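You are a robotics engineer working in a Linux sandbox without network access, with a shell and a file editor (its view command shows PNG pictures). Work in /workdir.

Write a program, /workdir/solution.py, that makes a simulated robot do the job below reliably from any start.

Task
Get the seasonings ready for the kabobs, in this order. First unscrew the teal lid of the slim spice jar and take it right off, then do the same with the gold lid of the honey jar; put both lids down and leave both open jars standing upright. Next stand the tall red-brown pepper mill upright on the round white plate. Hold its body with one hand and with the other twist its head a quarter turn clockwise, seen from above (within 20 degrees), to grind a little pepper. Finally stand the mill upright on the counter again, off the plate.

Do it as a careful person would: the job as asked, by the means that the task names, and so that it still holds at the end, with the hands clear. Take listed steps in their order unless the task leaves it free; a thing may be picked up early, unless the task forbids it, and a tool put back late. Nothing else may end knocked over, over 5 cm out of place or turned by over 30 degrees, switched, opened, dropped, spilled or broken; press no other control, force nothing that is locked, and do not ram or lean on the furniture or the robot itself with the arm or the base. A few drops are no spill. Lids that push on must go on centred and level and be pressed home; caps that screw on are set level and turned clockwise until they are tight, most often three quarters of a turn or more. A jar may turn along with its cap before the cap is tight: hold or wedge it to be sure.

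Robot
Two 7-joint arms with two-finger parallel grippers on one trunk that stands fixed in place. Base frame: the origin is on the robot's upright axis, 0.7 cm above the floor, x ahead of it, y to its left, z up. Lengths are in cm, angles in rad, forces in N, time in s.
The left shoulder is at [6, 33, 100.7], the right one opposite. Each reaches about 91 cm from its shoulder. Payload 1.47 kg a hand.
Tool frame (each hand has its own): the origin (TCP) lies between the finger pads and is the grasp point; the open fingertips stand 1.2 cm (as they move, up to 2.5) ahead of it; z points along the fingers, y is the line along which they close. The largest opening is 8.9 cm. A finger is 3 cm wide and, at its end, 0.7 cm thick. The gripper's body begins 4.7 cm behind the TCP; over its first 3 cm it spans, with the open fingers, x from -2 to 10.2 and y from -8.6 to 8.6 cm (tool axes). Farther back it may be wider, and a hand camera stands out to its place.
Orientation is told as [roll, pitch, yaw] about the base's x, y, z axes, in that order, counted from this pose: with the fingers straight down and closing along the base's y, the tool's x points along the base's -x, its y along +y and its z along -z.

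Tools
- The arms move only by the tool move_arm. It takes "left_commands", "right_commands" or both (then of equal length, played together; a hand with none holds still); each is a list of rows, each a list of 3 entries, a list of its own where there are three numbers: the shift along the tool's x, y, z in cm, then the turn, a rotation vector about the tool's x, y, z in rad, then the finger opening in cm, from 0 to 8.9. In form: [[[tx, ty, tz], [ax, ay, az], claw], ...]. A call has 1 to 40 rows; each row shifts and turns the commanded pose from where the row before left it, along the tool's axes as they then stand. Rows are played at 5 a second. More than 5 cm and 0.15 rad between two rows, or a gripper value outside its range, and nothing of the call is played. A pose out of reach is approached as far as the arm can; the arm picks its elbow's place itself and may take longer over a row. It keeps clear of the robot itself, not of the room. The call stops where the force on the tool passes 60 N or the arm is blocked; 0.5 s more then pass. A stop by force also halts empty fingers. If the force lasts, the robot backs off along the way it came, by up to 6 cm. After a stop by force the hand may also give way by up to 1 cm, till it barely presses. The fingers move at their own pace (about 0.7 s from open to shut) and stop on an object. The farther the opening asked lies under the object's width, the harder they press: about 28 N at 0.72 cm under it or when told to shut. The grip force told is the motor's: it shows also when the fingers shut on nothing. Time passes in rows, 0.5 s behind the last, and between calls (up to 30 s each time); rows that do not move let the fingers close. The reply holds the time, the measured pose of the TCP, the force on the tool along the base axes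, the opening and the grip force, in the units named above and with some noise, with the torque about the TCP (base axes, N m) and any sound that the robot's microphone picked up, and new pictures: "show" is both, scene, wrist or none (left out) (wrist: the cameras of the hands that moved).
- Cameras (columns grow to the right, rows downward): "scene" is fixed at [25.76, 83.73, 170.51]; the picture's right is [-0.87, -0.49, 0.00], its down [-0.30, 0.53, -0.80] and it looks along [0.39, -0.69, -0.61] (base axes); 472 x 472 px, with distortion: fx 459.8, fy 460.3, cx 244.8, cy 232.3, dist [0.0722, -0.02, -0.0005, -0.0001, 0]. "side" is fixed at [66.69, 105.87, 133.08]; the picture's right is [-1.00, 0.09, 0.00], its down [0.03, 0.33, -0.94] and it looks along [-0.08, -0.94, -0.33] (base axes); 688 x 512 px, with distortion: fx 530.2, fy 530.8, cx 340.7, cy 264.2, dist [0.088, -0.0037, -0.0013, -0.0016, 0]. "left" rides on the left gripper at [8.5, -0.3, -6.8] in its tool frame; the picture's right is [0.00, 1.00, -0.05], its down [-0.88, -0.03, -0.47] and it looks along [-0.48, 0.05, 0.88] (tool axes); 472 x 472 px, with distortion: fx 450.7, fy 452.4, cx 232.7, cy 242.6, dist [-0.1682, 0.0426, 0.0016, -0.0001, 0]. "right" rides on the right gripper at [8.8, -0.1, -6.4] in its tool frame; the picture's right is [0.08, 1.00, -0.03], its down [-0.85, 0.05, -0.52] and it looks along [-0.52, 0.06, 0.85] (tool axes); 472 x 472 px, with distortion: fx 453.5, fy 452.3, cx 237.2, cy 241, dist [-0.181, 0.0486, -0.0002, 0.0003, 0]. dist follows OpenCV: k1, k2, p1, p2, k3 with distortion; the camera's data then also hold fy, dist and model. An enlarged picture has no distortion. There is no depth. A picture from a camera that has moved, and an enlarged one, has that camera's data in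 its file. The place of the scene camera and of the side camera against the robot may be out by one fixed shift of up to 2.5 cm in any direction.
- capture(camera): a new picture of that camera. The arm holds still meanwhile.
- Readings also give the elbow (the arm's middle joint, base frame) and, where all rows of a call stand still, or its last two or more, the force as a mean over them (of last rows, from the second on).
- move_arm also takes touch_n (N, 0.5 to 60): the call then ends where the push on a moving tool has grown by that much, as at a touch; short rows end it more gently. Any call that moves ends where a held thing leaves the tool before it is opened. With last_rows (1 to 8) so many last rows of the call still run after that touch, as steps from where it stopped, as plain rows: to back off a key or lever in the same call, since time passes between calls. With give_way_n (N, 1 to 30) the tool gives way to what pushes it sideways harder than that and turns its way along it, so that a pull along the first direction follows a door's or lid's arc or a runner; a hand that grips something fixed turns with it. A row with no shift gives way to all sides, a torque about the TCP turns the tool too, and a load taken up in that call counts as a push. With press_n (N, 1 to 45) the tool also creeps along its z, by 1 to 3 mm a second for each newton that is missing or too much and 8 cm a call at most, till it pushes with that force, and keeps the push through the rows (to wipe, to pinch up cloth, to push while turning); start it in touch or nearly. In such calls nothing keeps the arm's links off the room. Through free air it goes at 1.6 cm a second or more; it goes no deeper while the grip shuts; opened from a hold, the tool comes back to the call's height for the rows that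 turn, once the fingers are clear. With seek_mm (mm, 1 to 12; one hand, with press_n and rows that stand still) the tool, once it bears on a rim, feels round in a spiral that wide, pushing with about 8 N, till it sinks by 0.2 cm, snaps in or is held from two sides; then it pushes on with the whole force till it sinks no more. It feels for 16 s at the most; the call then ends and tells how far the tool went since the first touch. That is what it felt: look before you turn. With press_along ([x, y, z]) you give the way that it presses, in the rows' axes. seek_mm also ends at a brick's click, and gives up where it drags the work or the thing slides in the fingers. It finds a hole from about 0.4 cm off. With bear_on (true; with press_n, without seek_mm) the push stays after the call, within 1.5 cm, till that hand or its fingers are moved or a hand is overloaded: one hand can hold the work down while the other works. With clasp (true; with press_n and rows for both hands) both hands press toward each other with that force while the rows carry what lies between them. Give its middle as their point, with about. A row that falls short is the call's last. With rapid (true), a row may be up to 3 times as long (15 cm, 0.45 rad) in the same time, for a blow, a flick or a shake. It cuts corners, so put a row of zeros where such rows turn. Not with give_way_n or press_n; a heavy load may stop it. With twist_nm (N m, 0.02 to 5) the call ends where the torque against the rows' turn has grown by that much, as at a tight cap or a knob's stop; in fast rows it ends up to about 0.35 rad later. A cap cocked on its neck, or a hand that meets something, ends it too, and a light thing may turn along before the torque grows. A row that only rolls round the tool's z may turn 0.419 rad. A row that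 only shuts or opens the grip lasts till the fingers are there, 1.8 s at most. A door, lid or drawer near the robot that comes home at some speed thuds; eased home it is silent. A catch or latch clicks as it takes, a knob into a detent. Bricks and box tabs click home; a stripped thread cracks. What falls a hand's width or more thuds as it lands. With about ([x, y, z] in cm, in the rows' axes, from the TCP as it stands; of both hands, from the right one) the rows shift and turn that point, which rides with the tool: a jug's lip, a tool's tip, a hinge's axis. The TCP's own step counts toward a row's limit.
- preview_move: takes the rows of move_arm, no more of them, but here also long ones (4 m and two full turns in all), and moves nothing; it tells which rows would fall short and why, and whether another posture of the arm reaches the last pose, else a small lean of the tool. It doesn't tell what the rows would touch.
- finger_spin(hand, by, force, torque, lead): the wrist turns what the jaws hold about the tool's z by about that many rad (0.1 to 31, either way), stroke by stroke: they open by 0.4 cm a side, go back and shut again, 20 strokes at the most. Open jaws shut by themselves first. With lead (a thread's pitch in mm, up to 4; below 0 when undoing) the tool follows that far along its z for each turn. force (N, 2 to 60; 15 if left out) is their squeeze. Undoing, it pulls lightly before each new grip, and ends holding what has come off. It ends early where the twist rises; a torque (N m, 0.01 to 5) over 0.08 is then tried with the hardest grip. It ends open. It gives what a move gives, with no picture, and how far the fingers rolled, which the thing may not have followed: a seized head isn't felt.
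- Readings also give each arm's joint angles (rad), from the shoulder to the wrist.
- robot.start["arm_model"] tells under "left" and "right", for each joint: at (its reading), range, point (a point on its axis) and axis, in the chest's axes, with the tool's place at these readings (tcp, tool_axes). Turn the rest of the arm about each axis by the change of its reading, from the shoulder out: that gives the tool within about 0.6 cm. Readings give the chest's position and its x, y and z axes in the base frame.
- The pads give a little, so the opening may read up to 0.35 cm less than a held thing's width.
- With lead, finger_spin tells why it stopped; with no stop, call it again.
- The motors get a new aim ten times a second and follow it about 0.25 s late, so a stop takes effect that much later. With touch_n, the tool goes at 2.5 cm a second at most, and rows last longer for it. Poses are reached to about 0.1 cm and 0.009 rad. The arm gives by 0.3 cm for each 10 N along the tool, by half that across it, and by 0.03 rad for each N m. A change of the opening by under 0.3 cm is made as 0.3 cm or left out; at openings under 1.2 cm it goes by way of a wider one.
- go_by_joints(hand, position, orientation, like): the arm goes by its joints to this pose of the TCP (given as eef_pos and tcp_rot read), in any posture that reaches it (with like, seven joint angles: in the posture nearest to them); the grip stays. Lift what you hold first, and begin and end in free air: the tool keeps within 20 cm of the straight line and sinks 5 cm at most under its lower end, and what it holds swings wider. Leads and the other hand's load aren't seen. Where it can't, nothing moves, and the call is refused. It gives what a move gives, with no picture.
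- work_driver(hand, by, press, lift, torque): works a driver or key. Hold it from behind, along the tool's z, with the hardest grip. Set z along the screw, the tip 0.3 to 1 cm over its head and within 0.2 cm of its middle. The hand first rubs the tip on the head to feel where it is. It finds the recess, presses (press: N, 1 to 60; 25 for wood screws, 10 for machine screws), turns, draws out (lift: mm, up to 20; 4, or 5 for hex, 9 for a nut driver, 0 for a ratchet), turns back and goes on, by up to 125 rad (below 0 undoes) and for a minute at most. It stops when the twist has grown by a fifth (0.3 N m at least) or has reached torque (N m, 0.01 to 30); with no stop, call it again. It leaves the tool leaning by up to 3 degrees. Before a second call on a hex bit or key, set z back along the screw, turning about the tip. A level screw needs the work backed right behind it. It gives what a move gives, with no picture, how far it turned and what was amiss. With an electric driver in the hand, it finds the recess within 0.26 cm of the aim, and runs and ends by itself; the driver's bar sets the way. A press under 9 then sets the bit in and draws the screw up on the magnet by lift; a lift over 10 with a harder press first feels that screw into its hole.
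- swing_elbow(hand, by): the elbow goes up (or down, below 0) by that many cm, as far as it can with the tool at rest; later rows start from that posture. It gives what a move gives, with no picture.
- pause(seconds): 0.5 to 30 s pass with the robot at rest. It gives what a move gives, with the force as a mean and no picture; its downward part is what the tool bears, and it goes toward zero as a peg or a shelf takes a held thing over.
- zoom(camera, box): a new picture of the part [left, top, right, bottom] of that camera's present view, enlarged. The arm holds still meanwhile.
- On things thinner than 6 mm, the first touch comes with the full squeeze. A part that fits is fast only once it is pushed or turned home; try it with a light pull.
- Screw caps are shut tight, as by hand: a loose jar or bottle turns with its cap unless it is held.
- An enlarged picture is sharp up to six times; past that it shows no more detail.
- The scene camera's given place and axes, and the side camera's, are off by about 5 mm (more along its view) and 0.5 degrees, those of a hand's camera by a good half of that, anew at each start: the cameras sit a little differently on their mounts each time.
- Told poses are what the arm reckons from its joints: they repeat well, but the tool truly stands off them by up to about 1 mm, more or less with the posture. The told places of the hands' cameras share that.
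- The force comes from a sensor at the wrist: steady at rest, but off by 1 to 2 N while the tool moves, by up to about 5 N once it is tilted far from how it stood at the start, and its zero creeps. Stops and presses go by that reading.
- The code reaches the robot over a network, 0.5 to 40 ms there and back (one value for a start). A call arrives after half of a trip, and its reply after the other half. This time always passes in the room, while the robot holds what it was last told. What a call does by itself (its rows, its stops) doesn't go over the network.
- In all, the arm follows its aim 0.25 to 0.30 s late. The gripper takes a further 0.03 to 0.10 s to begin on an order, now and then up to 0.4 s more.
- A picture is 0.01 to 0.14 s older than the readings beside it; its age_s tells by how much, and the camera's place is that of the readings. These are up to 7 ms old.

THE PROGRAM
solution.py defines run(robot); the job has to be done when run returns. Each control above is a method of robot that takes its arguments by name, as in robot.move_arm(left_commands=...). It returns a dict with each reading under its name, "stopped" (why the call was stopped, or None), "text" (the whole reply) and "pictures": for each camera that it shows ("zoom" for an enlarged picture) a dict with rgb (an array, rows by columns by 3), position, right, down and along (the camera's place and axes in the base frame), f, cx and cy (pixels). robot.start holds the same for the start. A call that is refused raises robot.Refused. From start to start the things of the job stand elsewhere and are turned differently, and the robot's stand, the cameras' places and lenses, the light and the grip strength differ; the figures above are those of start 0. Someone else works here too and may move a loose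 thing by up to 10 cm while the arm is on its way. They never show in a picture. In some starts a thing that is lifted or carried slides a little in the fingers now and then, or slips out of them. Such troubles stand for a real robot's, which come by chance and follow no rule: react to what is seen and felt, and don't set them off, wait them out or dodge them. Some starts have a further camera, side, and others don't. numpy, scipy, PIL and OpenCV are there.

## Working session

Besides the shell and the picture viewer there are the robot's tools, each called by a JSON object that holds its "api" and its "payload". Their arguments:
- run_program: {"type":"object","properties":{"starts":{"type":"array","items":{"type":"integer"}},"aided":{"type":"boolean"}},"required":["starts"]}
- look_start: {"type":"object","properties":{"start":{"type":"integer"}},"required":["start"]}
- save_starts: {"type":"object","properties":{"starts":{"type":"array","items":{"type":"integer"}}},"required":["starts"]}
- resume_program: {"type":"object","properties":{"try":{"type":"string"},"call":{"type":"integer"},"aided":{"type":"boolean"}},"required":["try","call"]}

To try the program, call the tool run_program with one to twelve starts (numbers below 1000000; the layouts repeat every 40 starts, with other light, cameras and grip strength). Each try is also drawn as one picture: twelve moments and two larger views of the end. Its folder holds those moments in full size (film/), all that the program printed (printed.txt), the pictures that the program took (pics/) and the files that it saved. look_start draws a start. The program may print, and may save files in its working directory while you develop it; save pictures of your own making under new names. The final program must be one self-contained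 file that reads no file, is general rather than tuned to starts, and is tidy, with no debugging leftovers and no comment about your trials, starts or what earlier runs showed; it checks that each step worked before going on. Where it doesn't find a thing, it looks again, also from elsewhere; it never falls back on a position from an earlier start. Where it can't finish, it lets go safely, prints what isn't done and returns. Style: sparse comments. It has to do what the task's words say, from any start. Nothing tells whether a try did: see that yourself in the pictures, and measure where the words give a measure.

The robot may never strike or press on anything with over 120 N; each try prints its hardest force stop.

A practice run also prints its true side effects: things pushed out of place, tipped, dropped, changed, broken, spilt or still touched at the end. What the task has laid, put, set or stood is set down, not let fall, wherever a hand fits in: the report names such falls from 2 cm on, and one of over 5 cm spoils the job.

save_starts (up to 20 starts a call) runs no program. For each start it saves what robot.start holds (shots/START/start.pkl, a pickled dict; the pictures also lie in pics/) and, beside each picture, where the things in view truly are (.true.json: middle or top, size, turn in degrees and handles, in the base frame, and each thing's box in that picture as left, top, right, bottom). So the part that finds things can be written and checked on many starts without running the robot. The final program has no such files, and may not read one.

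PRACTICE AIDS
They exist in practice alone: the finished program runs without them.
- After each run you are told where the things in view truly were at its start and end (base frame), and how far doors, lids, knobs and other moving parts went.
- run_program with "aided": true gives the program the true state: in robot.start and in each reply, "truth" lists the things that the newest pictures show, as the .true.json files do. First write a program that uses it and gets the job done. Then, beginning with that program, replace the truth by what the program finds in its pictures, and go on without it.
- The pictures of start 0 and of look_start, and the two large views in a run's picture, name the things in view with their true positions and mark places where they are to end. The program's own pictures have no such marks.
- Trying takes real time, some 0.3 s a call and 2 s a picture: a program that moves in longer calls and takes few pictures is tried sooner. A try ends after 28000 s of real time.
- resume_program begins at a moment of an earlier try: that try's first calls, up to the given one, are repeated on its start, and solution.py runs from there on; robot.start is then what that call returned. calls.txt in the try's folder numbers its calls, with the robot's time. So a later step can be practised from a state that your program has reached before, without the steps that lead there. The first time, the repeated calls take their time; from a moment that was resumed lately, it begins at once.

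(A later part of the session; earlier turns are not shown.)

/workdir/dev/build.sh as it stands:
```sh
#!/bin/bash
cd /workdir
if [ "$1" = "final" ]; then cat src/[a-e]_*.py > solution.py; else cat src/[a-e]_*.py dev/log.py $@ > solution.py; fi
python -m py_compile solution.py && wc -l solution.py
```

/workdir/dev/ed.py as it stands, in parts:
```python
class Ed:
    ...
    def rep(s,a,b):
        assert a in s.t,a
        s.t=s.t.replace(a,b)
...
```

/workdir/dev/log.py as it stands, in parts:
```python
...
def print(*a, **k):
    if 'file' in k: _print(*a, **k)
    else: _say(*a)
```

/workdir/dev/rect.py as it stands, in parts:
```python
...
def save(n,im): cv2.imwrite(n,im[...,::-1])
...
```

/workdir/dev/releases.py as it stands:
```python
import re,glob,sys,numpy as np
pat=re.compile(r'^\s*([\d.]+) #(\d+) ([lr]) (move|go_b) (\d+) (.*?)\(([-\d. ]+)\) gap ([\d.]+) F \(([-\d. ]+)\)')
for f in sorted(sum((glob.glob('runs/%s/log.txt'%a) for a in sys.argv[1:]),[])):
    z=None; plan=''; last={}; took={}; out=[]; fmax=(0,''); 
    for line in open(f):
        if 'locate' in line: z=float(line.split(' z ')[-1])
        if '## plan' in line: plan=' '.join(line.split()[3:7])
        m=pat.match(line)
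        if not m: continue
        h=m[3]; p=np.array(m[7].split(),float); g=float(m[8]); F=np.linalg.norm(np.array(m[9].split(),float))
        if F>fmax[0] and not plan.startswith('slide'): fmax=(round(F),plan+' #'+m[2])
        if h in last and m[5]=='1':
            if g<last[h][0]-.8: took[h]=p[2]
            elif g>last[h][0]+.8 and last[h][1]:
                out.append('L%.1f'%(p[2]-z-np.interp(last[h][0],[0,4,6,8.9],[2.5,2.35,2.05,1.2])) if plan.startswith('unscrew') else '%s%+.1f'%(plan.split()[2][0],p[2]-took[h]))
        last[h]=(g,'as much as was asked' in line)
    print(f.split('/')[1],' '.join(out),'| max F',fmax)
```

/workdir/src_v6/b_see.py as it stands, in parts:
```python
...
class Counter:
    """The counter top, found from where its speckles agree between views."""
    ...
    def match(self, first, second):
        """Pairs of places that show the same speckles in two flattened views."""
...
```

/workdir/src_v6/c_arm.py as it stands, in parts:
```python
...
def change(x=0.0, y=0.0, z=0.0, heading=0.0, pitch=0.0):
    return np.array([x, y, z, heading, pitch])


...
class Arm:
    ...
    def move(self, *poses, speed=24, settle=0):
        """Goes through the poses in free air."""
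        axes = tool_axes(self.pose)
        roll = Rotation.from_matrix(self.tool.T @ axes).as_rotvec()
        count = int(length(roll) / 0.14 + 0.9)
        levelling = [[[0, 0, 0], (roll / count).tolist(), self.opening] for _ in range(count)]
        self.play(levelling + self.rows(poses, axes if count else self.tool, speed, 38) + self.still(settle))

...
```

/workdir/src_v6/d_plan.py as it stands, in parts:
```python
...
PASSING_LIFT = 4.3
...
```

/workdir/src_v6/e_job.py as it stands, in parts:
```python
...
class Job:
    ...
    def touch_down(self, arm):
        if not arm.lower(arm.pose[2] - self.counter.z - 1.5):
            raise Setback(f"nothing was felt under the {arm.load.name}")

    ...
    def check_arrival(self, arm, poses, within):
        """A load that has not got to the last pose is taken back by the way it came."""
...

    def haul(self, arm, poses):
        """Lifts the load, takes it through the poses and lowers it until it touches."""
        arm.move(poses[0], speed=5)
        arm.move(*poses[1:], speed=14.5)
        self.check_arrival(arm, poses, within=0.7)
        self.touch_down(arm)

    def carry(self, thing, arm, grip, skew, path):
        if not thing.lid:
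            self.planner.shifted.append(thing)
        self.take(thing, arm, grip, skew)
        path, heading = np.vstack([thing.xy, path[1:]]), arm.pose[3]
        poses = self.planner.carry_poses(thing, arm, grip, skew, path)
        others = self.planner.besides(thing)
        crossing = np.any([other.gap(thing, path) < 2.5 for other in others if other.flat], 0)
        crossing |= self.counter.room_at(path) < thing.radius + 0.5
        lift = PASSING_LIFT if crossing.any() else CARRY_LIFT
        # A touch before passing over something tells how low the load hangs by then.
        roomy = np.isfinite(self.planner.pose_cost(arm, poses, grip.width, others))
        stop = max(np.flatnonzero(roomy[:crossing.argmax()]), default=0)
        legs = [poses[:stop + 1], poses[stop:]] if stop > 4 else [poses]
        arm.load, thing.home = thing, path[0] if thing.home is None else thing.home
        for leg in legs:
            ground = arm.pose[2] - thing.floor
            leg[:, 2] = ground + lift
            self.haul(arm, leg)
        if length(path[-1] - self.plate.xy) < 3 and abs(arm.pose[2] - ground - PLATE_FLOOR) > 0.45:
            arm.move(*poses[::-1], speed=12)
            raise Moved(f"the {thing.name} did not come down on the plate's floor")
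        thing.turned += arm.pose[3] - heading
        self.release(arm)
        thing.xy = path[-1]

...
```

```bash
cd /workdir && cat > dev/lifts.py <<'E'
import re,glob,sys,numpy as np,collections
pat=re.compile(r'^\s*([\d.]+) #(\d+) ([lr]) (move|go_b) (\d+) (.*?)\(([-\d. ]+)\) gap ([\d.]+) F')
C=collections.Counter()
for f in sorted(sum((glob.glob('runs/%s/log.txt'%a) for a in sys.argv[1:]),[])):
    plan=''; last={}; st=None
    for line in open(f):
        if '## plan' in line: plan=line.split()[3:10]; st=None
        m=pat.match(line)
        if not m or not plan or plan[0]!='carry': continue
        h=m[3]; p=np.array(m[7].split(),float); g=float(m[8])
        if st and st['h']==h:
            st['g'].append(g); st['z'].append(p[2])
            if 'as much as was asked' in line:
                dz=st['z'][-1]-st['z'][0]; d=np.round(np.diff(st['g']),2)
                if abs(dz)>.85: print(f.split('/')[1],m[2],plan[2:],'dz %.1f lift %.1f'%(dz,st['z'][1]-st['z'][0]),d)
                else: C[plan[2],float(d[0])]+=1
                st=None
        if h in last and m[5]=='1' and g<last[h]-.8: st=dict(h=h,g=[g],z=[p[2]])
        last[h]=g
print(sorted(C.items()))
E
python3 dev/lifts.py '01[5-9]*' '02*' '03*'
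```

```text
017_start94 249 ['honey', 'jar', 'left', 'h4.6', 'p25'] dz 1.6 lift 1.3 [ 0.    0.06 -0.03]
017_start96 46 ['spice', 'jar', 'left', 'h4.6', 'p25'] dz 1.5 lift 1.3 [0. 0. 0.]
022_start154 87 ['honey', 'jar', 'right', 'h4.6', 'p25'] dz 1.4 lift 1.4 [-0.03  0.    0.  ]
030_start2020 270 ['pepper', 'mill', 'left', 'h11.5', 'p14'] dz 3.4 lift 3.7 [0.18 0.   0.  ]
031_start2020 48 ['spice', 'jar', 'right', 'h4.6', 'p25'] dz 1.4 lift 1.4 [0. 0. 0.]
031_start2020 223 ['spice', 'jar', 'right', 'h6.8', 'p68'] dz 4.3 lift 4.3 [-0.87  0.  ]
033_start1007 321 ['pepper', 'mill', 'left', 'h11.5', 'p14'] dz 1.2 lift 3.6 [0.12 0.   0.  ]
034_start3023 222 ['pepper', 'mill', 'right', 'h16.3', 'p25'] dz 2.3 lift 4.3 [0.07 0.   0.  ]
034_start3023 278 ['pepper', 'mill', 'left', 'h11.5', 'p14'] dz 3.0 lift 3.7 [0.12 0.   0.  ]
[(('honey', -0.04), 1), (('honey', 0.0), 78), (('lid', 0.0), 6), (('pepper', -0.08), 1), (('pepper', 0.0), 131), (('spice', -0.04), 1), (('spice', 0.0), 108)]
```

```bash
cd /workdir && export OMP_NUM_THREADS=1 OPENBLAS_NUM_THREADS=1 && PYTHONPATH=dev python3 - <<'E'
from ed import Ed
with Ed('src/e_job.py') as e:
    e.rep('''    def haul(self, arm, poses):
        """Lifts the load, takes it through the poses and lowers it until it touches."""
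        arm.move(poses[0], speed=5)
        arm.move(*poses[1:], speed=14.5)
        self.check_arrival(arm, poses, within=0.7)
        self.touch_down(arm)
''','''    def lift(self, arm, height):
        """Lifts the load, anew if it is felt to slide in the fingers. Tells the hand's height at lift-off."""
        gap, pose = arm.gap, arm.pose
        arm.move(pose + change(z=height), speed=5)
        if arm.gap < gap + 0.03:
            return pose[2]
        self.touch_down(arm)
        return self.lift(arm, height)
''')
    e.rep('''            ground = arm.pose[2] - thing.floor
            leg[:, 2] = ground + lift
            self.haul(arm, leg)
''','''            ground = self.lift(arm, height - thing.floor) - thing.floor
            leg[:, 2] = ground + height
            arm.move(*leg[1:], speed=14.5)
            self.check_arrival(arm, leg, within=0.7)
            self.touch_down(arm)
''')
    e.rep("        lift = PASSING_LIFT if","        height = PASSING_LIFT if")
E
timeout 500 python3 dev/t_mock.py "range(40,64)" | grep -E "!!|FAIL|\[|not" ; dev/build.sh dev/keep.py
```

```text
     !! 47 cSl68#0 hand-honey jar 0.5 carry take move [ 67.3  18.7 100.9  33.   68. ]left
     !! 47 cSl68#3 hand-honey jar 0.4 travel rise move [ 66.2  18.  104.2  33.   68. ]left
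1642 solution.py
```

{"api": "run_program", "payload": {"starts": [3023,2020,1007,2024,3039,3034], "aided": true}}

```text
start 3023: the program ran to its end; ended at 524 s after 292 calls; force stops 0; side effects: none; picture: runs/035_start3023/film.png
truly, at the start (base frame, cm): spice jar middle [74.6, 8.3, 96.5], turned -170.0 degrees; honey jar middle [64.4, 3.7, 96.3], turned 88.0 degrees; pepper mill middle [65.6, -9.5, 101.4], turned 104.0 degrees; side plate middle [66.6, 39.5, 92.5], turned 59.0 degrees; head of the pepper mill middle [65.6, -9.5, 112.7], turned to -0.0 degrees (shut 0.0, open 360.0); long counter top [88.2, 0.2, 91.5], turned 1.0 degrees
truly, at the end (base frame, cm): spice jar middle [74.5, 8.3, 96.5], turned -162.0 degrees; honey jar middle [65.0, 3.4, 96.3], turned 79.0 degrees; pepper mill middle [63.7, 56.5, 101.4], turned 153.0 degrees; side plate middle [66.6, 39.5, 92.5], turned 62.0 degrees; head of the pepper mill middle [63.7, 56.5, 112.7], turned to 88.7 degrees (shut 0.0, open 360.0); long counter top [88.2, 0.2, 91.5], turned 1.0 degrees
truly, parts that move: head of the pepper mill turns from 0 (shut) to 360 (open) degrees: -0 at the start, -0 to 88.7 on the way, 88.7 at the end; kitchen scale tare button slides from 0 (shut) to 2 (open) mm: -0 at the start, -0 to -0 on the way, -0 at the end; baking drawer slides from 0 (shut) to 360 (open) mm: 0 at the start, 0 to 0 on the way, 0 at the end; pantry drawer slides from 0 (shut) to 360 (open) mm: 0 at the start, 0 to 0 on the way, 0 at the end; cutlery drawer slides from 0 (shut) to 360 (open) mm: 0 at the start, 0 to 0 on the way, 0 at the end; foil drawer slides from 0 (shut) to 360 (open) mm: 66.8 at the start, 66.8 to 66.8 on the way, 66.8 at the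 end
524 Done.

start 2020: the program ran to its end; ended at 540 s after 290 calls; force stops 0; side effects: none; picture: runs/035_start2020/film.png
truly, at the start (base frame, cm): spice jar middle [58.7, 7.1, 95.9], turned 93.0 degrees; honey jar middle [67.6, -3.7, 95.7], turned -113.0 degrees; pepper mill middle [66.0, -35.0, 100.7], turned -122.0 degrees; side plate middle [68.8, 42.4, 91.9], turned -105.0 degrees; head of the pepper mill middle [66.0, -35.0, 112.0], turned to -0.0 degrees (shut 0.0, open 360.0); long counter top [88.3, -1.9, 90.9], turned -2.0 degrees; lid middle [58.7, 7.1, 100.3], turned 93.0 degrees; lid middle [67.6, -3.7, 100.1], turned -113.0 degrees
truly, at the end (base frame, cm): spice jar middle [58.7, 7.1, 95.9], turned 105.0 degrees; honey jar middle [67.6, -3.7, 95.7], turned -118.0 degrees; pepper mill middle [71.0, 59.3, 100.7], turned -53.0 degrees; side plate middle [68.9, 42.6, 91.9], turned -102.0 degrees; head of the pepper mill middle [71.0, 59.3, 112.0], turned to 89.9 degrees (shut 0.0, open 360.0); long counter top [88.3, -1.9, 90.9], turned -2.0 degrees
truly, parts that move: head of the pepper mill turns from 0 (shut) to 360 (open) degrees: -0 at the start, -0 to 89.9 on the way, 89.9 at the end; kitchen scale tare button slides from 0 (shut) to 2 (open) mm: -0 at the start, -0 to -0 on the way, -0 at the end; baking drawer slides from 0 (shut) to 360 (open) mm: 0 at the start, 0 to 0 on the way, 0 at the end; pantry drawer slides from 0 (shut) to 360 (open) mm: 0 at the start, 0 to 0 on the way, 0 at the end; cutlery drawer slides from 0 (shut) to 360 (open) mm: 0 at the start, 0 to 0 on the way, 0 at the end; foil drawer slides from 0 (shut) to 360 (open) mm: 0 at the start, 0 to 0 on the way, 0 at the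 end
497 Setback: the plate is not where it was
540 Done.

start 1007: the program ran to its end; ended at 511 s after 279 calls; force stops 0; side effects: none; picture: runs/035_start1007/film.png
truly, at the start (base frame, cm): spice jar middle [65.1, 16.8, 95.9], turned -8.0 degrees; honey jar middle [68.3, 5.1, 95.7], turned 107.0 degrees; pepper mill middle [69.9, -7.1, 100.7], turned 14.0 degrees; side plate middle [60.8, 42.9, 91.8], turned 140.0 degrees; head of the pepper mill middle [69.9, -7.1, 112.0], turned to -0.0 degrees (shut 0.0, open 360.0); long counter top [86.5, 4.5, 90.9], turned 3.0 degrees; lid middle [65.1, 16.8, 100.3], turned -8.0 degrees; lid middle [68.3, 5.1, 100.1], turned 107.0 degrees
truly, at the end (base frame, cm): spice jar middle [64.8, 16.9, 95.9], turned 0.0 degrees; honey jar middle [68.3, 5.0, 95.7], turned 106.0 degrees; pepper mill middle [57.2, 60.3, 100.7], turned 68.0 degrees; side plate middle [61.0, 43.2, 91.8], turned 139.0 degrees; head of the pepper mill middle [57.2, 60.3, 112.0], turned to 89.9 degrees (shut 0.0, open 360.0); long counter top [86.5, 4.5, 90.9], turned 3.0 degrees; lid middle [66.9, 67.0, 91.6], turned 48.0 degrees
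truly, parts that move: head of the pepper mill turns from 0 (shut) to 360 (open) degrees: -0 at the start, -0 to 89.9 on the way, 89.9 at the end; kitchen scale tare button slides from 0 (shut) to 2 (open) mm: -0 at the start, -0 to -0 on the way, -0 at the end; baking drawer slides from 0 (shut) to 360 (open) mm: 0 at the start, 0 to 0 on the way, 0 at the end; cutlery drawer slides from 0 (shut) to 360 (open) mm: 33.4 at the start, 33.4 to 33.4 on the way, 33.4 at the end; pantry drawer slides from 0 (shut) to 360 (open) mm: 0 at the start, 0 to 0 on the way, 0 at the end; foil drawer slides from 0 (shut) to 360 (open) mm: 70.7 at the start, 70.7 to 70.7 on the way, 70.7 at the end
511 Done.

start 2024: the program ran to its end; ended at 448 s after 248 calls; force stops 0; side effects: none; picture: runs/035_start2024/film.png
truly, at the start (base frame, cm): spice jar middle [55.7, 21.0, 95.8], turned -170.0 degrees; honey jar middle [64.2, 10.0, 95.6], turned -93.0 degrees; pepper mill middle [70.0, -24.2, 100.7], turned -33.0 degrees; side plate middle [57.0, 41.9, 91.8], turned -98.0 degrees; head of the pepper mill middle [70.0, -24.2, 112.0], turned to -0.0 degrees (shut 0.0, open 360.0); long counter top [85.8, 5.1, 90.9], turned 6.0 degrees; lid middle [55.7, 21.0, 100.3], turned -170.0 degrees; lid middle [64.2, 10.0, 100.1], turned -93.0 degrees
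truly, at the end (base frame, cm): spice jar middle [55.9, 21.0, 95.8], turned -163.0 degrees; honey jar middle [64.3, 10.0, 95.6], turned -94.0 degrees; pepper mill middle [54.9, 58.1, 100.7], turned 29.0 degrees; side plate middle [57.1, 42.0, 91.8], turned -98.0 degrees; head of the pepper mill middle [54.9, 58.1, 112.0], turned to 89.5 degrees (shut 0.0, open 360.0); long counter top [85.8, 5.1, 90.9], turned 6.0 degrees
truly, parts that move: head of the pepper mill turns from 0 (shut) to 360 (open) degrees: -0 at the start, -0 to 89.5 on the way, 89.5 at the end; kitchen scale tare button slides from 0 (shut) to 2 (open) mm: -0 at the start, -0 to -0 on the way, -0 at the end; baking drawer slides from 0 (shut) to 360 (open) mm: 0 at the start, 0 to 0 on the way, 0 at the end; cutlery drawer slides from 0 (shut) to 360 (open) mm: 0 at the start, 0 to 0 on the way, 0 at the end; pantry drawer slides from 0 (shut) to 360 (open) mm: 0 at the start, 0 to 0 on the way, 0 at the end; foil drawer slides from 0 (shut) to 360 (open) mm: 42.7 at the start, 42.7 to 42.7 on the way, 42.7 at the end
448 Done.

start 3039: the program ran to its end; ended at 519 s after 285 calls; force stops 0; side effects: none; picture: runs/035_start3039/film.png
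truly, at the start (base frame, cm): spice jar middle [75.5, 2.5, 96.5], turned 122.0 degrees; honey jar middle [66.7, -7.6, 96.3], turned -45.0 degrees; pepper mill middle [73.9, -35.5, 101.4], turned 52.0 degrees; side plate middle [62.7, 40.6, 92.5], turned 63.0 degrees; head of the pepper mill middle [73.9, -35.5, 112.7], turned to -0.0 degrees (shut 0.0, open 360.0); long counter top [88.4, -3.0, 91.5], turned 3.0 degrees
truly, at the end (base frame, cm): spice jar middle [75.4, 2.6, 96.5], turned 120.0 degrees; honey jar middle [66.5, -7.6, 96.3], turned -48.0 degrees; pepper mill middle [70.3, 56.0, 101.4], turned 117.0 degrees; side plate middle [62.9, 40.6, 92.5], turned 63.0 degrees; head of the pepper mill middle [70.3, 56.0, 112.7], turned to 88.6 degrees (shut 0.0, open 360.0); long counter top [88.4, -3.0, 91.5], turned 3.0 degrees
truly, parts that move: head of the pepper mill turns from 0 (shut) to 360 (open) degrees: -0 at the start, -0 to 88.6 on the way, 88.6 at the end; kitchen scale tare button slides from 0 (shut) to 2 (open) mm: -0 at the start, -0 to -0 on the way, -0 at the end; baking drawer slides from 0 (shut) to 360 (open) mm: 0 at the start, 0 to 0 on the way, 0 at the end; cutlery drawer slides from 0 (shut) to 360 (open) mm: 0 at the start, 0 to 0 on the way, 0 at the end; pantry drawer slides from 0 (shut) to 360 (open) mm: 0 at the start, 0 to 0 on the way, 0 at the end; foil drawer slides from 0 (shut) to 360 (open) mm: 0 at the start, 0 to 0 on the way, 0 at the end
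519 Done.

start 3034: the program ran to its end; ended at 446 s after 241 calls; force stops 0; side effects: none; picture: runs/035_start3034/film.png
truly, at the start (base frame, cm): spice jar middle [64.9, 11.5, 95.9], turned 73.0 degrees; honey jar middle [71.5, -3.6, 95.7], turned 35.0 degrees; pepper mill middle [56.2, -2.6, 100.7], turned 41.0 degrees; side plate middle [60.6, 55.2, 91.8], turned -76.0 degrees; head of the pepper mill middle [56.2, -2.6, 112.0], turned to -0.0 degrees (shut 0.0, open 360.0); long counter top [86.4, 3.8, 90.9], turned 5.0 degrees
truly, at the end (base frame, cm): spice jar middle [64.9, 11.5, 95.9], turned 73.0 degrees; honey jar middle [71.5, -3.5, 95.7], turned 39.0 degrees; pepper mill middle [64.8, 71.2, 100.7], turned 100.0 degrees; side plate middle [60.7, 55.2, 91.8], turned -75.0 degrees; head of the pepper mill middle [64.8, 71.1, 112.0], turned to 89.9 degrees (shut 0.0, open 360.0); long counter top [86.4, 3.8, 90.9], turned 5.0 degrees
truly, parts that move: head of the pepper mill turns from 0 (shut) to 360 (open) degrees: -0 at the start, -0 to 89.9 on the way, 89.9 at the end; kitchen scale tare button slides from 0 (shut) to 2 (open) mm: -0 at the start, -0 to -0 on the way, -0 at the end; baking drawer slides from 0 (shut) to 360 (open) mm: 0 at the start, 0 to 0 on the way, 0 at the end; pantry drawer slides from 0 (shut) to 360 (open) mm: 0 at the start, 0 to 0 on the way, 0 at the end; cutlery drawer slides from 0 (shut) to 360 (open) mm: 0 at the start, 0 to 0 on the way, 0 at the end; foil drawer slides from 0 (shut) to 360 (open) mm: 0 at the start, 0 to 0 on the way, 0 at the end
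446 Done.
```

```bash
cd /workdir && dev/build.sh final; grep -H -e "out of reach" -e "other arm" -e REFUSED -e sound -e heard runs/035*/log.txt | sed -e 's/gap.* q / q /' | cut -c1-260; python3 dev/releases.py '035*'; python3 dev/lifts.py '035*'
```

```text
1559 solution.py
035_start1007 s+0.0 L0.1 h+0.0 L0.3 h+0.0 s+0.0 p+0.6 p-0.6 | max F (8, 'unscrew c5 honey jar #136')
035_start2020 s-0.0 L0.1 h+0.0 L0.5 s+0.0 p+0.6 p-0.2 h+0.0 | max F (6, 'unscrew c8 honey jar #131')
035_start2024 s-0.0 L0.1 L0.1 p+0.7 p+1.3 s+0.0 | max F (8, 'unscrew c3 honey jar #121')
035_start3023 p-0.0 s+0.0 L0.2 s+0.0 h+0.0 L0.3 p+0.5 p-0.6 h+1.4 | max F (7, 'unscrew c1 honey jar #165')
035_start3034 L0.1 h+0.0 L0.2 h+0.3 p+0.3 p-0.6 | max F (8, 'unscrew c2 honey jar #113')
035_start3039 s-0.0 L0.3 s+0.1 h+0.0 L-0.0 p+0.6 p-0.5 h+1.4 | max F (7, 'unscrew c0 honey jar #155')
035_start2024 205 ['pepper', 'mill', 'left', 'h16.3', 'p25'] dz 1.9 lift 3.6 [0.07 0.  ]
035_start3023 266 ['honey', 'jar', 'left', 'h4.6', 'p25'] dz 1.4 lift 1.3 [ 0.   -0.16  0.  ]
035_start3039 261 ['honey', 'jar', 'left', 'h4.6', 'p25'] dz 1.4 lift 1.3 [ 0.    0.13 -0.16]
[(('honey', 0.0), 8), (('pepper', -0.02), 1), (('pepper', 0.0), 11), (('spice', 0.0), 10)]
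```

```bash
cd /workdir && cat src/[a-e]_*.py | diff - solution.py && echo final-build && rm -rf src_v6 && cp -r src src_v6 && md5sum solution.py && awk 'length>120' solution.py | wc -l && cat > dev/ends.py <<'E'
import sys,glob
from PIL import Image, ImageDraw
ds=sorted(glob.glob('runs/'+sys.argv[1])); W=400
im=Image.new('RGB',(4*W,W*((len(ds)+3)//4)))
for k,d in enumerate(ds):
    a=Image.open(sorted(glob.glob(d+'/film/*.png'))[-1]).convert('RGB'); w,h=a.size
    a=a.crop(((w-h)//2,0,(w+h)//2,h)).resize((W,W),Image.LANCZOS)
    ImageDraw.Draw(a).text((5,5),d,fill='white')
    im.paste(a,(k%4*W,k//4*W))
im.save('pics/ends0.png')
E
```

```text
final-build
71a1044e22707ae72c0908822f3d3066  solution.py
0
```

{"api": "run_program", "payload": {"starts": [4000,4004,4009,4012,4016,4020,4024,4028,4033,4037]}}

```text
start 4000: the program ran to its end; ended at 466 s after 266 calls; force stops 0; side effects: none; picture: runs/036_start4000/film.png
truly, at the start (base frame, cm): spice jar middle [60.0, 10.9, 95.7], turned 20.0 degrees; honey jar middle [72.2, -6.0, 95.5], turned 77.0 degrees; pepper mill middle [67.9, -37.8, 100.6], turned 44.0 degrees; side plate middle [66.3, 44.6, 91.7], turned -26.0 degrees; head of the pepper mill middle [67.9, -37.8, 111.8], turned to -0.0 degrees (shut 0.0, open 360.0); long counter top [87.6, -4.3, 90.7], turned 0.0 degrees; lid middle [60.0, 10.9, 100.2], turned 20.0 degrees
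truly, at the end (base frame, cm): spice jar middle [60.0, 11.0, 95.7], turned 22.0 degrees; honey jar middle [72.4, -6.0, 95.5], turned 77.0 degrees; pepper mill middle [73.8, 60.3, 100.6], turned 121.0 degrees; side plate middle [66.5, 44.5, 91.7], turned -27.0 degrees; head of the pepper mill middle [73.8, 60.3, 111.8], turned to 89.4 degrees (shut 0.0, open 360.0); long counter top [87.6, -4.3, 90.7], turned 0.0 degrees
truly, parts that move: head of the pepper mill turns from 0 (shut) to 360 (open) degrees: -0 at the start, -0 to 89.4 on the way, 89.4 at the end; kitchen scale tare button slides from 0 (shut) to 2 (open) mm: -0 at the start, -0 to -0 on the way, -0 at the end; baking drawer slides from 0 (shut) to 360 (open) mm: 0 at the start, 0 to 0 on the way, 0 at the end; cutlery drawer slides from 0 (shut) to 360 (open) mm: 55 at the start, 55 to 55 on the way, 55 at the end; pantry drawer slides from 0 (shut) to 360 (open) mm: 0 at the start, 0 to 0 on the way, 0 at the end; foil drawer slides from 0 (shut) to 360 (open) mm: 69.3 at the start, 69.3 to 69.3 on the way, 69.3 at the end
Done.

start 4004: the program ran to its end; ended at 492 s after 271 calls; force stops 0; side effects: none; picture: runs/036_start4004/film.png
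truly, at the start (base frame, cm): spice jar middle [68.7, 13.4, 96.2], turned 21.0 degrees; honey jar middle [68.2, -2.3, 96.0], turned -167.0 degrees; pepper mill middle [56.0, -27.6, 101.0], turned -55.0 degrees; side plate middle [67.2, 44.9, 92.2], turned 118.0 degrees; head of the pepper mill middle [56.0, -27.6, 112.3], turned to -0.0 degrees (shut 0.0, open 360.0); long counter top [86.1, -8.4, 91.2], turned -2.0 degrees; lid middle [68.2, -2.3, 100.4], turned -167.0 degrees
truly, at the end (base frame, cm): spice jar middle [68.7, 13.3, 96.2], turned 30.0 degrees; honey jar middle [68.2, -2.4, 96.0], turned -170.0 degrees; pepper mill middle [59.7, 7.4, 101.0], turned -15.0 degrees; side plate middle [67.3, 43.9, 92.2], turned 120.0 degrees; head of the pepper mill middle [59.7, 7.4, 112.3], turned to 89.8 degrees (shut 0.0, open 360.0); long counter top [86.1, -8.4, 91.2], turned -2.0 degrees
truly, parts that move: head of the pepper mill turns from 0 (shut) to 360 (open) degrees: -0 at the start, -0 to 89.8 on the way, 89.8 at the end; kitchen scale tare button slides from 0 (shut) to 2 (open) mm: -0 at the start, -0 to -0 on the way, -0 at the end; cutlery drawer slides from 0 (shut) to 360 (open) mm: 0 at the start, 0 to 0 on the way, 0 at the end; baking drawer slides from 0 (shut) to 360 (open) mm: 0 at the start, 0 to 0 on the way, 0 at the end; foil drawer slides from 0 (shut) to 360 (open) mm: 0 at the start, 0 to 0 on the way, 0 at the end; pantry drawer slides from 0 (shut) to 360 (open) mm: 0 at the start, 0 to 0 on the way, 0 at the end
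Done.

start 4009: the program ran to its end; ended at 378 s after 215 calls; force stops 0; side effects: none; picture: runs/036_start4009/film.png
truly, at the start (base frame, cm): spice jar middle [58.5, -46.8, 95.5], turned -29.0 degrees; honey jar middle [42.0, -42.1, 95.3], turned -62.0 degrees; pepper mill middle [39.3, -57.6, 100.3], turned 125.0 degrees; side plate middle [69.6, -14.6, 91.5], turned 98.0 degrees; head of the pepper mill middle [39.3, -57.6, 111.6], turned to -0.0 degrees (shut 0.0, open 360.0); long counter top [63.1, -60.3, 90.5], turned -39.0 degrees; lid middle [42.0, -42.1, 99.8], turned -62.0 degrees; lid middle [58.5, -46.8, 100.0], turned -29.0 degrees
truly, at the end (base frame, cm): spice jar middle [58.5, -46.7, 95.5], turned -29.0 degrees; honey jar middle [42.0, -42.1, 95.3], turned -62.0 degrees; pepper mill middle [81.3, 0.5, 100.3], turned -169.0 degrees; side plate middle [69.6, -14.8, 91.5], turned 98.0 degrees; head of the pepper mill middle [81.3, 0.5, 111.6], turned to 89.8 degrees (shut 0.0, open 360.0); mixing bowl middle [60.2, -69.9, 96.3], turned -39.0 degrees; raw kabob mix middle [60.2, -69.9, 93.1]; lid middle [52.1, -35.0, 91.2], turned -117.0 degrees; zucchini strip middle [69.2, -46.7, 91.7], turned 43.0 degrees
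truly, parts that move: head of the pepper mill turns from 0 (shut) to 360 (open) degrees: -0 at the start, -0 to 89.8 on the way, 89.8 at the end; kitchen scale tare button slides from 0 (shut) to 2 (open) mm: -0 at the start, -0 to -0 on the way, -0 at the end; baking drawer slides from 0 (shut) to 360 (open) mm: 0 at the start, 0 to 0 on the way, 0 at the end; cutlery drawer slides from 0 (shut) to 360 (open) mm: 0 at the start, 0 to 0 on the way, 0 at the end
Done.

start 4012: the program ran to its end; ended at 478 s after 268 calls; force stops 0; side effects: none; picture: runs/036_start4012/film.png
truly, at the start (base frame, cm): spice jar middle [59.6, 5.2, 95.9], turned 32.0 degrees; honey jar middle [65.7, -1.3, 95.7], turned 158.0 degrees; pepper mill middle [71.0, -25.8, 100.7], turned -94.0 degrees; side plate middle [70.3, 26.9, 91.8], turned -110.0 degrees; head of the pepper mill middle [71.0, -25.8, 112.0], turned to 0.0 degrees (shut 0.0, open 360.0); long counter top [87.9, -15.3, 90.9], turned -6.0 degrees; lid middle [59.6, 5.2, 100.3], turned 32.0 degrees; lid middle [65.7, -1.3, 100.1], turned 158.0 degrees
truly, at the end (base frame, cm): spice jar middle [59.4, 5.0, 95.9], turned 44.0 degrees; honey jar middle [65.7, -1.6, 95.7], turned 157.0 degrees; pepper mill middle [70.1, 43.7, 100.7], turned -41.0 degrees; side plate middle [68.1, 24.5, 91.8], turned -109.0 degrees; head of the pepper mill middle [70.1, 43.8, 112.0], turned to 89.8 degrees (shut 0.0, open 360.0); long counter top [87.9, -15.3, 90.9], turned -6.0 degrees; lid middle [62.6, -39.6, 91.8], turned -35.0 degrees
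truly, parts that move: head of the pepper mill turns from 0 (shut) to 360 (open) degrees: 0 at the start, 0 to 89.8 on the way, 89.8 at the end; kitchen scale tare button slides from 0 (shut) to 2 (open) mm: -0 at the start, -0 to -0 on the way, -0 at the end; baking drawer slides from 0 (shut) to 360 (open) mm: 0 at the start, 0 to 0 on the way, 0 at the end; cutlery drawer slides from 0 (shut) to 360 (open) mm: 0 at the start, 0 to 0 on the way, 0 at the end; pantry drawer slides from 0 (shut) to 360 (open) mm: 0 at the start, 0 to 0 on the way, 0 at the end; foil drawer slides from 0 (shut) to 360 (open) mm: 0 at the start, 0 to 0 on the way, 0 at the end
Done.

start 4016: the program ran to its end; ended at 475 s after 252 calls; force stops 0; side effects: none; picture: runs/036_start4016/film.png
truly, at the start (base frame, cm): spice jar middle [68.7, 10.6, 95.5], turned -173.0 degrees; honey jar middle [71.4, -4.8, 95.3], turned 108.0 degrees; pepper mill middle [59.1, -12.2, 100.4], turned 55.0 degrees; side plate middle [64.3, 58.4, 91.5], turned -2.0 degrees; head of the pepper mill middle [59.1, -12.2, 111.6], turned to -0.0 degrees (shut 0.0, open 360.0); long counter top [87.0, 1.1, 90.5], turned 2.0 degrees; lid middle [71.4, -4.8, 99.8], turned 108.0 degrees
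truly, at the end (base frame, cm): spice jar middle [66.3, 11.3, 95.5], turned -174.0 degrees; honey jar middle [71.6, -4.7, 95.3], turned 109.0 degrees; pepper mill middle [71.0, 73.3, 100.4], turned 126.0 degrees; side plate middle [64.7, 57.7, 91.5], turned -4.0 degrees; head of the pepper mill middle [71.0, 73.3, 111.6], turned to 89.7 degrees (shut 0.0, open 360.0); long counter top [87.0, 1.1, 90.5], turned 2.0 degrees
truly, parts that move: head of the pepper mill turns from 0 (shut) to 360 (open) degrees: -0 at the start, -0 to 89.7 on the way, 89.7 at the end; kitchen scale tare button slides from 0 (shut) to 2 (open) mm: -0 at the start, -0 to -0 on the way, -0 at the end; baking drawer slides from 0 (shut) to 360 (open) mm: 0 at the start, 0 to 0 on the way, 0 at the end; cutlery drawer slides from 0 (shut) to 360 (open) mm: 0 at the start, 0 to 0 on the way, 0 at the end; foil drawer slides from 0 (shut) to 360 (open) mm: 0 at the start, 0 to 0 on the way, 0 at the end; pantry drawer slides from 0 (shut) to 360 (open) mm: 0 at the start, 0 to 0 on the way, 0 at the end
Done.

start 4020: the program ran to its end; ended at 520 s after 275 calls; force stops 0; side effects: none; picture: runs/036_start4020/film.png
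truly, at the start (base frame, cm): spice jar middle [58.7, 7.1, 95.9], turned 93.0 degrees; honey jar middle [67.6, -3.6, 95.7], turned -113.0 degrees; pepper mill middle [66.0, -35.0, 100.7], turned -122.0 degrees; side plate middle [68.7, 42.4, 91.9], turned -105.0 degrees; head of the pepper mill middle [66.0, -35.0, 112.0], turned to -0.0 degrees (shut 0.0, open 360.0); long counter top [88.3, -1.9, 90.9], turned -2.0 degrees; lid middle [58.7, 7.1, 100.3], turned 93.0 degrees; lid middle [67.6, -3.6, 100.1], turned -113.0 degrees
truly, at the end (base frame, cm): spice jar middle [58.7, 7.0, 95.9], turned 96.0 degrees; honey jar middle [67.6, -3.8, 95.7], turned -118.0 degrees; pepper mill middle [73.5, 60.4, 100.7], turned -48.0 degrees; side plate middle [69.1, 42.0, 91.9], turned -103.0 degrees; head of the pepper mill middle [73.4, 60.4, 112.0], turned to 90.3 degrees (shut 0.0, open 360.0); long counter top [88.3, -1.9, 90.9], turned -2.0 degrees
truly, parts that move: head of the pepper mill turns from 0 (shut) to 360 (open) degrees: -0 at the start, -0 to 90.3 on the way, 90.3 at the end; kitchen scale tare button slides from 0 (shut) to 2 (open) mm: -0 at the start, -0 to -0 on the way, -0 at the end; baking drawer slides from 0 (shut) to 360 (open) mm: 0 at the start, 0 to 0 on the way, 0 at the end; pantry drawer slides from 0 (shut) to 360 (open) mm: 0 at the start, 0 to 0 on the way, 0 at the end; cutlery drawer slides from 0 (shut) to 360 (open) mm: 0 at the start, 0 to 0 on the way, 0 at the end; foil drawer slides from 0 (shut) to 360 (open) mm: 0 at the start, 0 to 0 on the way, 0 at the end
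Done.

start 4024: the program ran to its end; ended at 448 s after 246 calls; force stops 0; side effects: none; picture: runs/036_start4024/film.png
truly, at the start (base frame, cm): spice jar middle [55.7, 21.0, 95.8], turned -170.0 degrees; honey jar middle [64.2, 10.0, 95.6], turned -93.0 degrees; pepper mill middle [70.0, -24.2, 100.7], turned -33.0 degrees; side plate middle [57.0, 41.9, 91.8], turned -98.0 degrees; head of the pepper mill middle [70.0, -24.2, 112.0], turned to -0.0 degrees (shut 0.0, open 360.0); long counter top [85.8, 5.1, 90.9], turned 6.0 degrees; lid middle [55.7, 21.0, 100.3], turned -170.0 degrees
truly, at the end (base frame, cm): spice jar middle [55.7, 21.0, 95.8], turned -159.0 degrees; honey jar middle [64.2, 10.0, 95.6], turned -93.0 degrees; pepper mill middle [58.7, 58.4, 100.7], turned 37.0 degrees; side plate middle [57.3, 42.1, 91.8], turned -98.0 degrees; head of the pepper mill middle [58.7, 58.4, 112.0], turned to 89.4 degrees (shut 0.0, open 360.0); long counter top [85.8, 5.1, 90.9], turned 6.0 degrees
truly, parts that move: head of the pepper mill turns from 0 (shut) to 360 (open) degrees: -0 at the start, -0 to 89.4 on the way, 89.4 at the end; kitchen scale tare button slides from 0 (shut) to 2 (open) mm: -0 at the start, -0 to -0 on the way, -0 at the end; baking drawer slides from 0 (shut) to 360 (open) mm: 0 at the start, 0 to 0 on the way, 0 at the end; cutlery drawer slides from 0 (shut) to 360 (open) mm: 0 at the start, 0 to 0 on the way, 0 at the end; pantry drawer slides from 0 (shut) to 360 (open) mm: 0 at the start, 0 to 0 on the way, 0 at the end; foil drawer slides from 0 (shut) to 360 (open) mm: 42.7 at the start, 42.7 to 42.7 on the way, 42.7 at the end
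Done.

start 4028: the program ran to its end; ended at 449 s after 244 calls; force stops 0; side effects: none; picture: runs/036_start4028/film.png
truly, at the start (base frame, cm): spice jar middle [67.0, 7.6, 97.1], turned -144.0 degrees; honey jar middle [57.9, -3.0, 96.9], turned -89.0 degrees; pepper mill middle [62.8, -22.1, 101.9], turned -16.0 degrees; side plate middle [65.8, 30.3, 93.0], turned 15.0 degrees; head of the pepper mill middle [62.8, -22.1, 113.2], turned to -0.0 degrees (shut 0.0, open 360.0); long counter top [90.0, -8.1, 92.1], turned 6.0 degrees; lid middle [57.9, -3.0, 101.3], turned -89.0 degrees
truly, at the end (base frame, cm): spice jar middle [66.8, 7.6, 97.1], turned -132.0 degrees; honey jar middle [57.8, -3.0, 96.9], turned -89.0 degrees; pepper mill middle [68.1, 51.3, 101.9], turned 38.0 degrees; side plate middle [65.8, 30.3, 93.0], turned 15.0 degrees; head of the pepper mill middle [68.1, 51.3, 113.2], turned to 89.7 degrees (shut 0.0, open 360.0); long counter top [90.0, -8.1, 92.1], turned 6.0 degrees
truly, parts that move: head of the pepper mill turns from 0 (shut) to 360 (open) degrees: -0 at the start, -0 to 89.7 on the way, 89.7 at the end; kitchen scale tare button slides from 0 (shut) to 2 (open) mm: -0 at the start, -0 to -0 on the way, -0 at the end; baking drawer slides from 0 (shut) to 360 (open) mm: 0 at the start, 0 to 0 on the way, 0 at the end; pantry drawer slides from 0 (shut) to 360 (open) mm: 0 at the start, 0 to 0 on the way, 0 at the end; cutlery drawer slides from 0 (shut) to 360 (open) mm: 0 at the start, 0 to 0 on the way, 0 at the end
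Done.

start 4033: the program ran to its end; ended at 490 s after 277 calls; force stops 0; side effects: none; picture: runs/036_start4033/film.png
truly, at the start (base frame, cm): spice jar middle [58.2, 24.9, 95.7], turned -160.0 degrees; honey jar middle [65.4, -2.1, 95.5], turned 175.0 degrees; pepper mill middle [61.0, -19.1, 100.6], turned 159.0 degrees; side plate middle [56.5, 45.0, 91.7], turned 66.0 degrees; head of the pepper mill middle [61.0, -19.1, 111.9], turned to -0.0 degrees (shut 0.0, open 360.0); long counter top [84.8, -2.4, 90.8], turned 3.0 degrees; lid middle [58.2, 24.9, 100.2], turned -160.0 degrees; lid middle [65.4, -2.1, 100.0], turned 175.0 degrees
truly, at the end (base frame, cm): spice jar middle [58.1, 24.8, 95.7], turned -161.0 degrees; honey jar middle [65.5, -2.1, 95.5], turned 175.0 degrees; pepper mill middle [66.9, 57.5, 100.6], turned -140.0 degrees; side plate middle [56.8, 45.2, 91.7], turned 66.0 degrees; head of the pepper mill middle [66.9, 57.5, 111.9], turned to 89.6 degrees (shut 0.0, open 360.0); long counter top [84.8, -2.4, 90.8], turned 3.0 degrees
truly, parts that move: head of the pepper mill turns from 0 (shut) to 360 (open) degrees: -0 at the start, -0 to 89.6 on the way, 89.6 at the end; kitchen scale tare button slides from 0 (shut) to 2 (open) mm: -0 at the start, -0 to -0 on the way, -0 at the end; baking drawer slides from 0 (shut) to 360 (open) mm: 0 at the start, 0 to 0 on the way, 0 at the end; cutlery drawer slides from 0 (shut) to 360 (open) mm: 0 at the start, 0 to 0 on the way, 0 at the end; foil drawer slides from 0 (shut) to 360 (open) mm: 0 at the start, 0 to 0 on the way, 0 at the end
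Done.

start 4037: the program ran to its end; ended at 610 s after 317 calls; force stops 0; side effects: none; picture: runs/036_start4037/film.png
truly, at the start (base frame, cm): spice jar middle [59.1, 29.1, 95.7], turned 136.0 degrees; honey jar middle [53.9, 16.0, 95.5], turned -144.0 degrees; pepper mill middle [63.4, -5.0, 100.5], turned -45.0 degrees; side plate middle [60.7, 57.1, 91.7], turned 19.0 degrees; head of the pepper mill middle [63.4, -5.0, 111.8], turned to -0.0 degrees (shut 0.0, open 360.0); long counter top [86.2, 6.4, 90.7], turned 5.0 degrees; lid middle [53.9, 16.0, 99.9], turned -144.0 degrees
truly, at the end (base frame, cm): spice jar middle [58.9, 29.0, 95.7], turned 148.0 degrees; honey jar middle [53.8, 16.2, 95.5], turned -132.0 degrees; pepper mill middle [67.5, -36.8, 100.5], turned -77.0 degrees; side plate middle [61.0, 56.9, 91.7], turned 19.0 degrees; head of the pepper mill middle [67.5, -36.8, 111.8], turned to 88.8 degrees (shut 0.0, open 360.0); long counter top [86.2, 6.4, 90.7], turned 5.0 degrees
truly, parts that move: head of the pepper mill turns from 0 (shut) to 360 (open) degrees: -0 at the start, -0 to 88.8 on the way, 88.8 at the end; kitchen scale tare button slides from 0 (shut) to 2 (open) mm: -0 at the start, -0 to -0 on the way, -0 at the end; baking drawer slides from 0 (shut) to 360 (open) mm: 0 at the start, 0 to 0 on the way, 0 at the end; pantry drawer slides from 0 (shut) to 360 (open) mm: 0 at the start, 0 to 0 on the way, 0 at the end; cutlery drawer slides from 0 (shut) to 360 (open) mm: 60.1 at the start, 60.1 to 60.1 on the way, 60.1 at the end
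Done.
```

```bash
cd /workdir && python3 dev/ends.py '036_*'
```

```text
(no output)
```

View /workdir/pics/ends0.png

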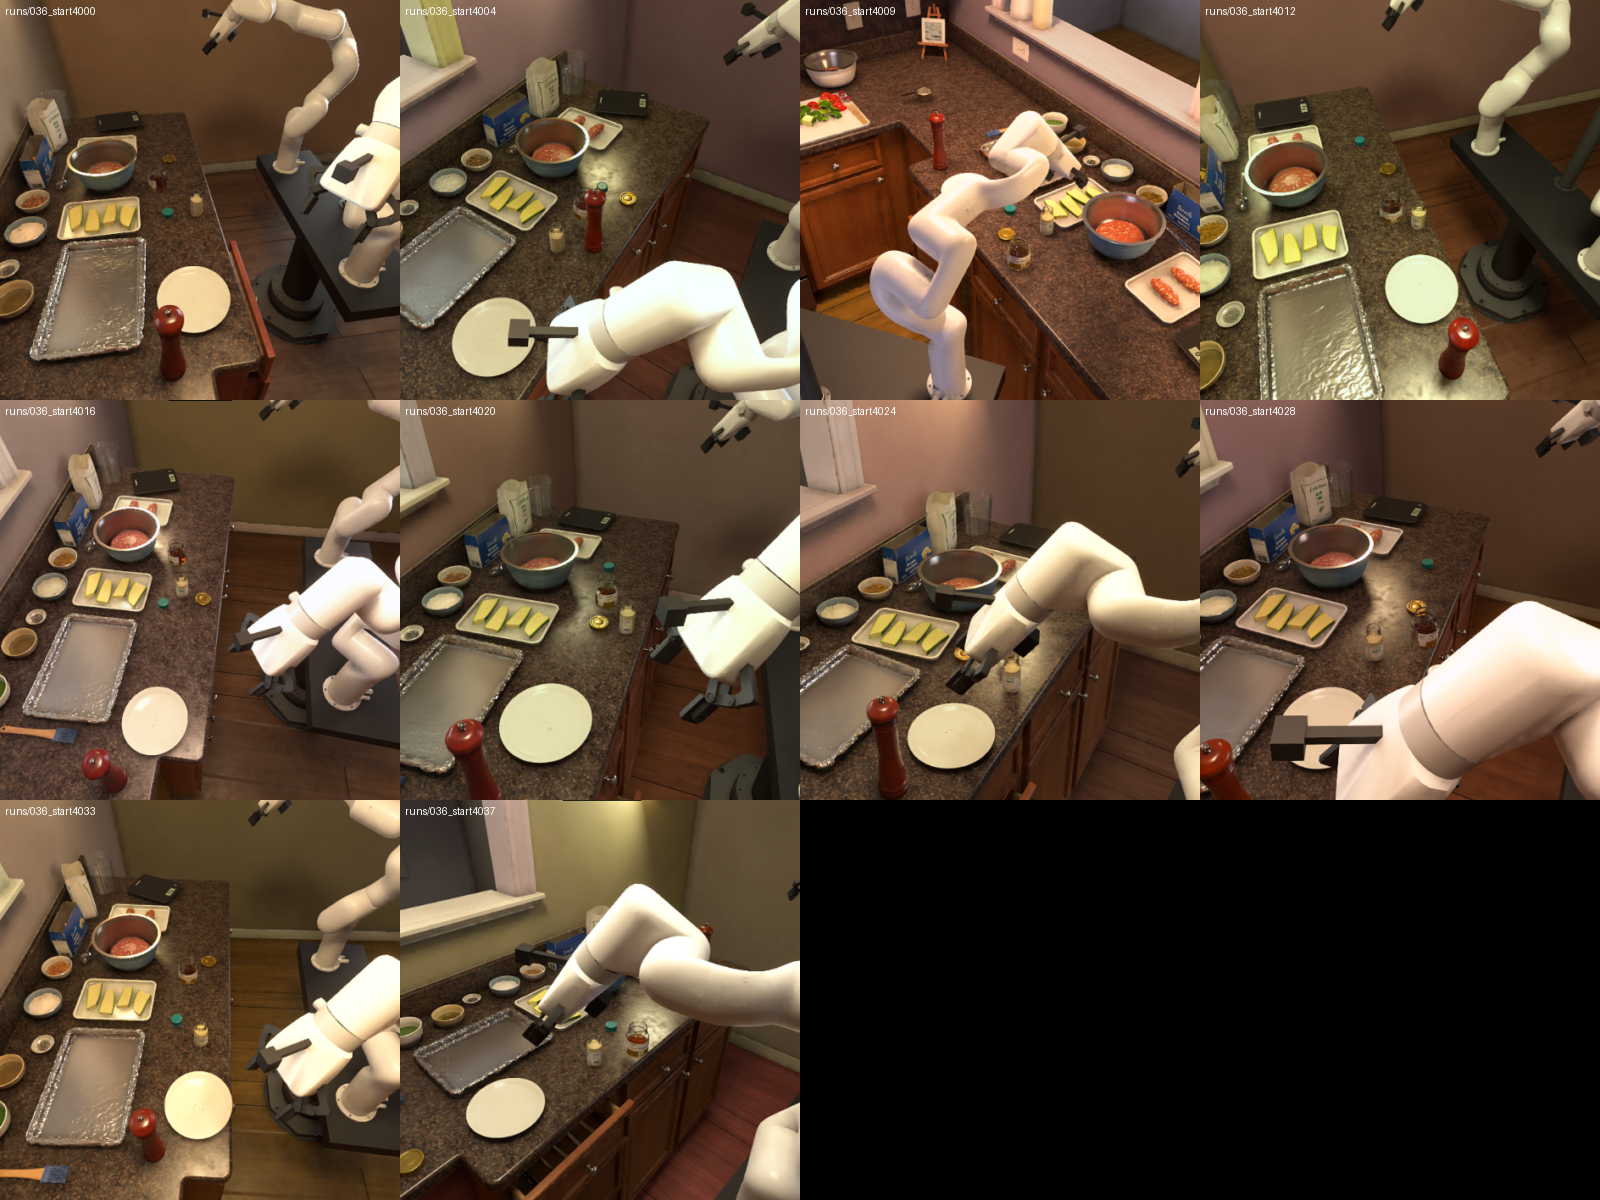

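```bash
cd /workdir && cat > dev/tail.py <<'E'
import sys,glob
from PIL import Image, ImageDraw
W=300; runs=sys.argv[1:]
im=Image.new('RGB',(5*W,W*len(runs)))
for r,d in enumerate(runs):
    fs=sorted(glob.glob('runs/'+d+'/pics/*_left.png'))[-3:]+sorted(glob.glob('runs/'+d+'/pics/*_right.png'))[-2:]
    for k,f in enumerate(fs):
        a=Image.open(f).convert('RGB').resize((W,W)); ImageDraw.Draw(a).text((4,4),f[5:],fill='white'); im.paste(a,(k*W,r*W))
im.save('pics/a.png')
E
python3 dev/tail.py 036_start4024
```

```text
(no output)
```

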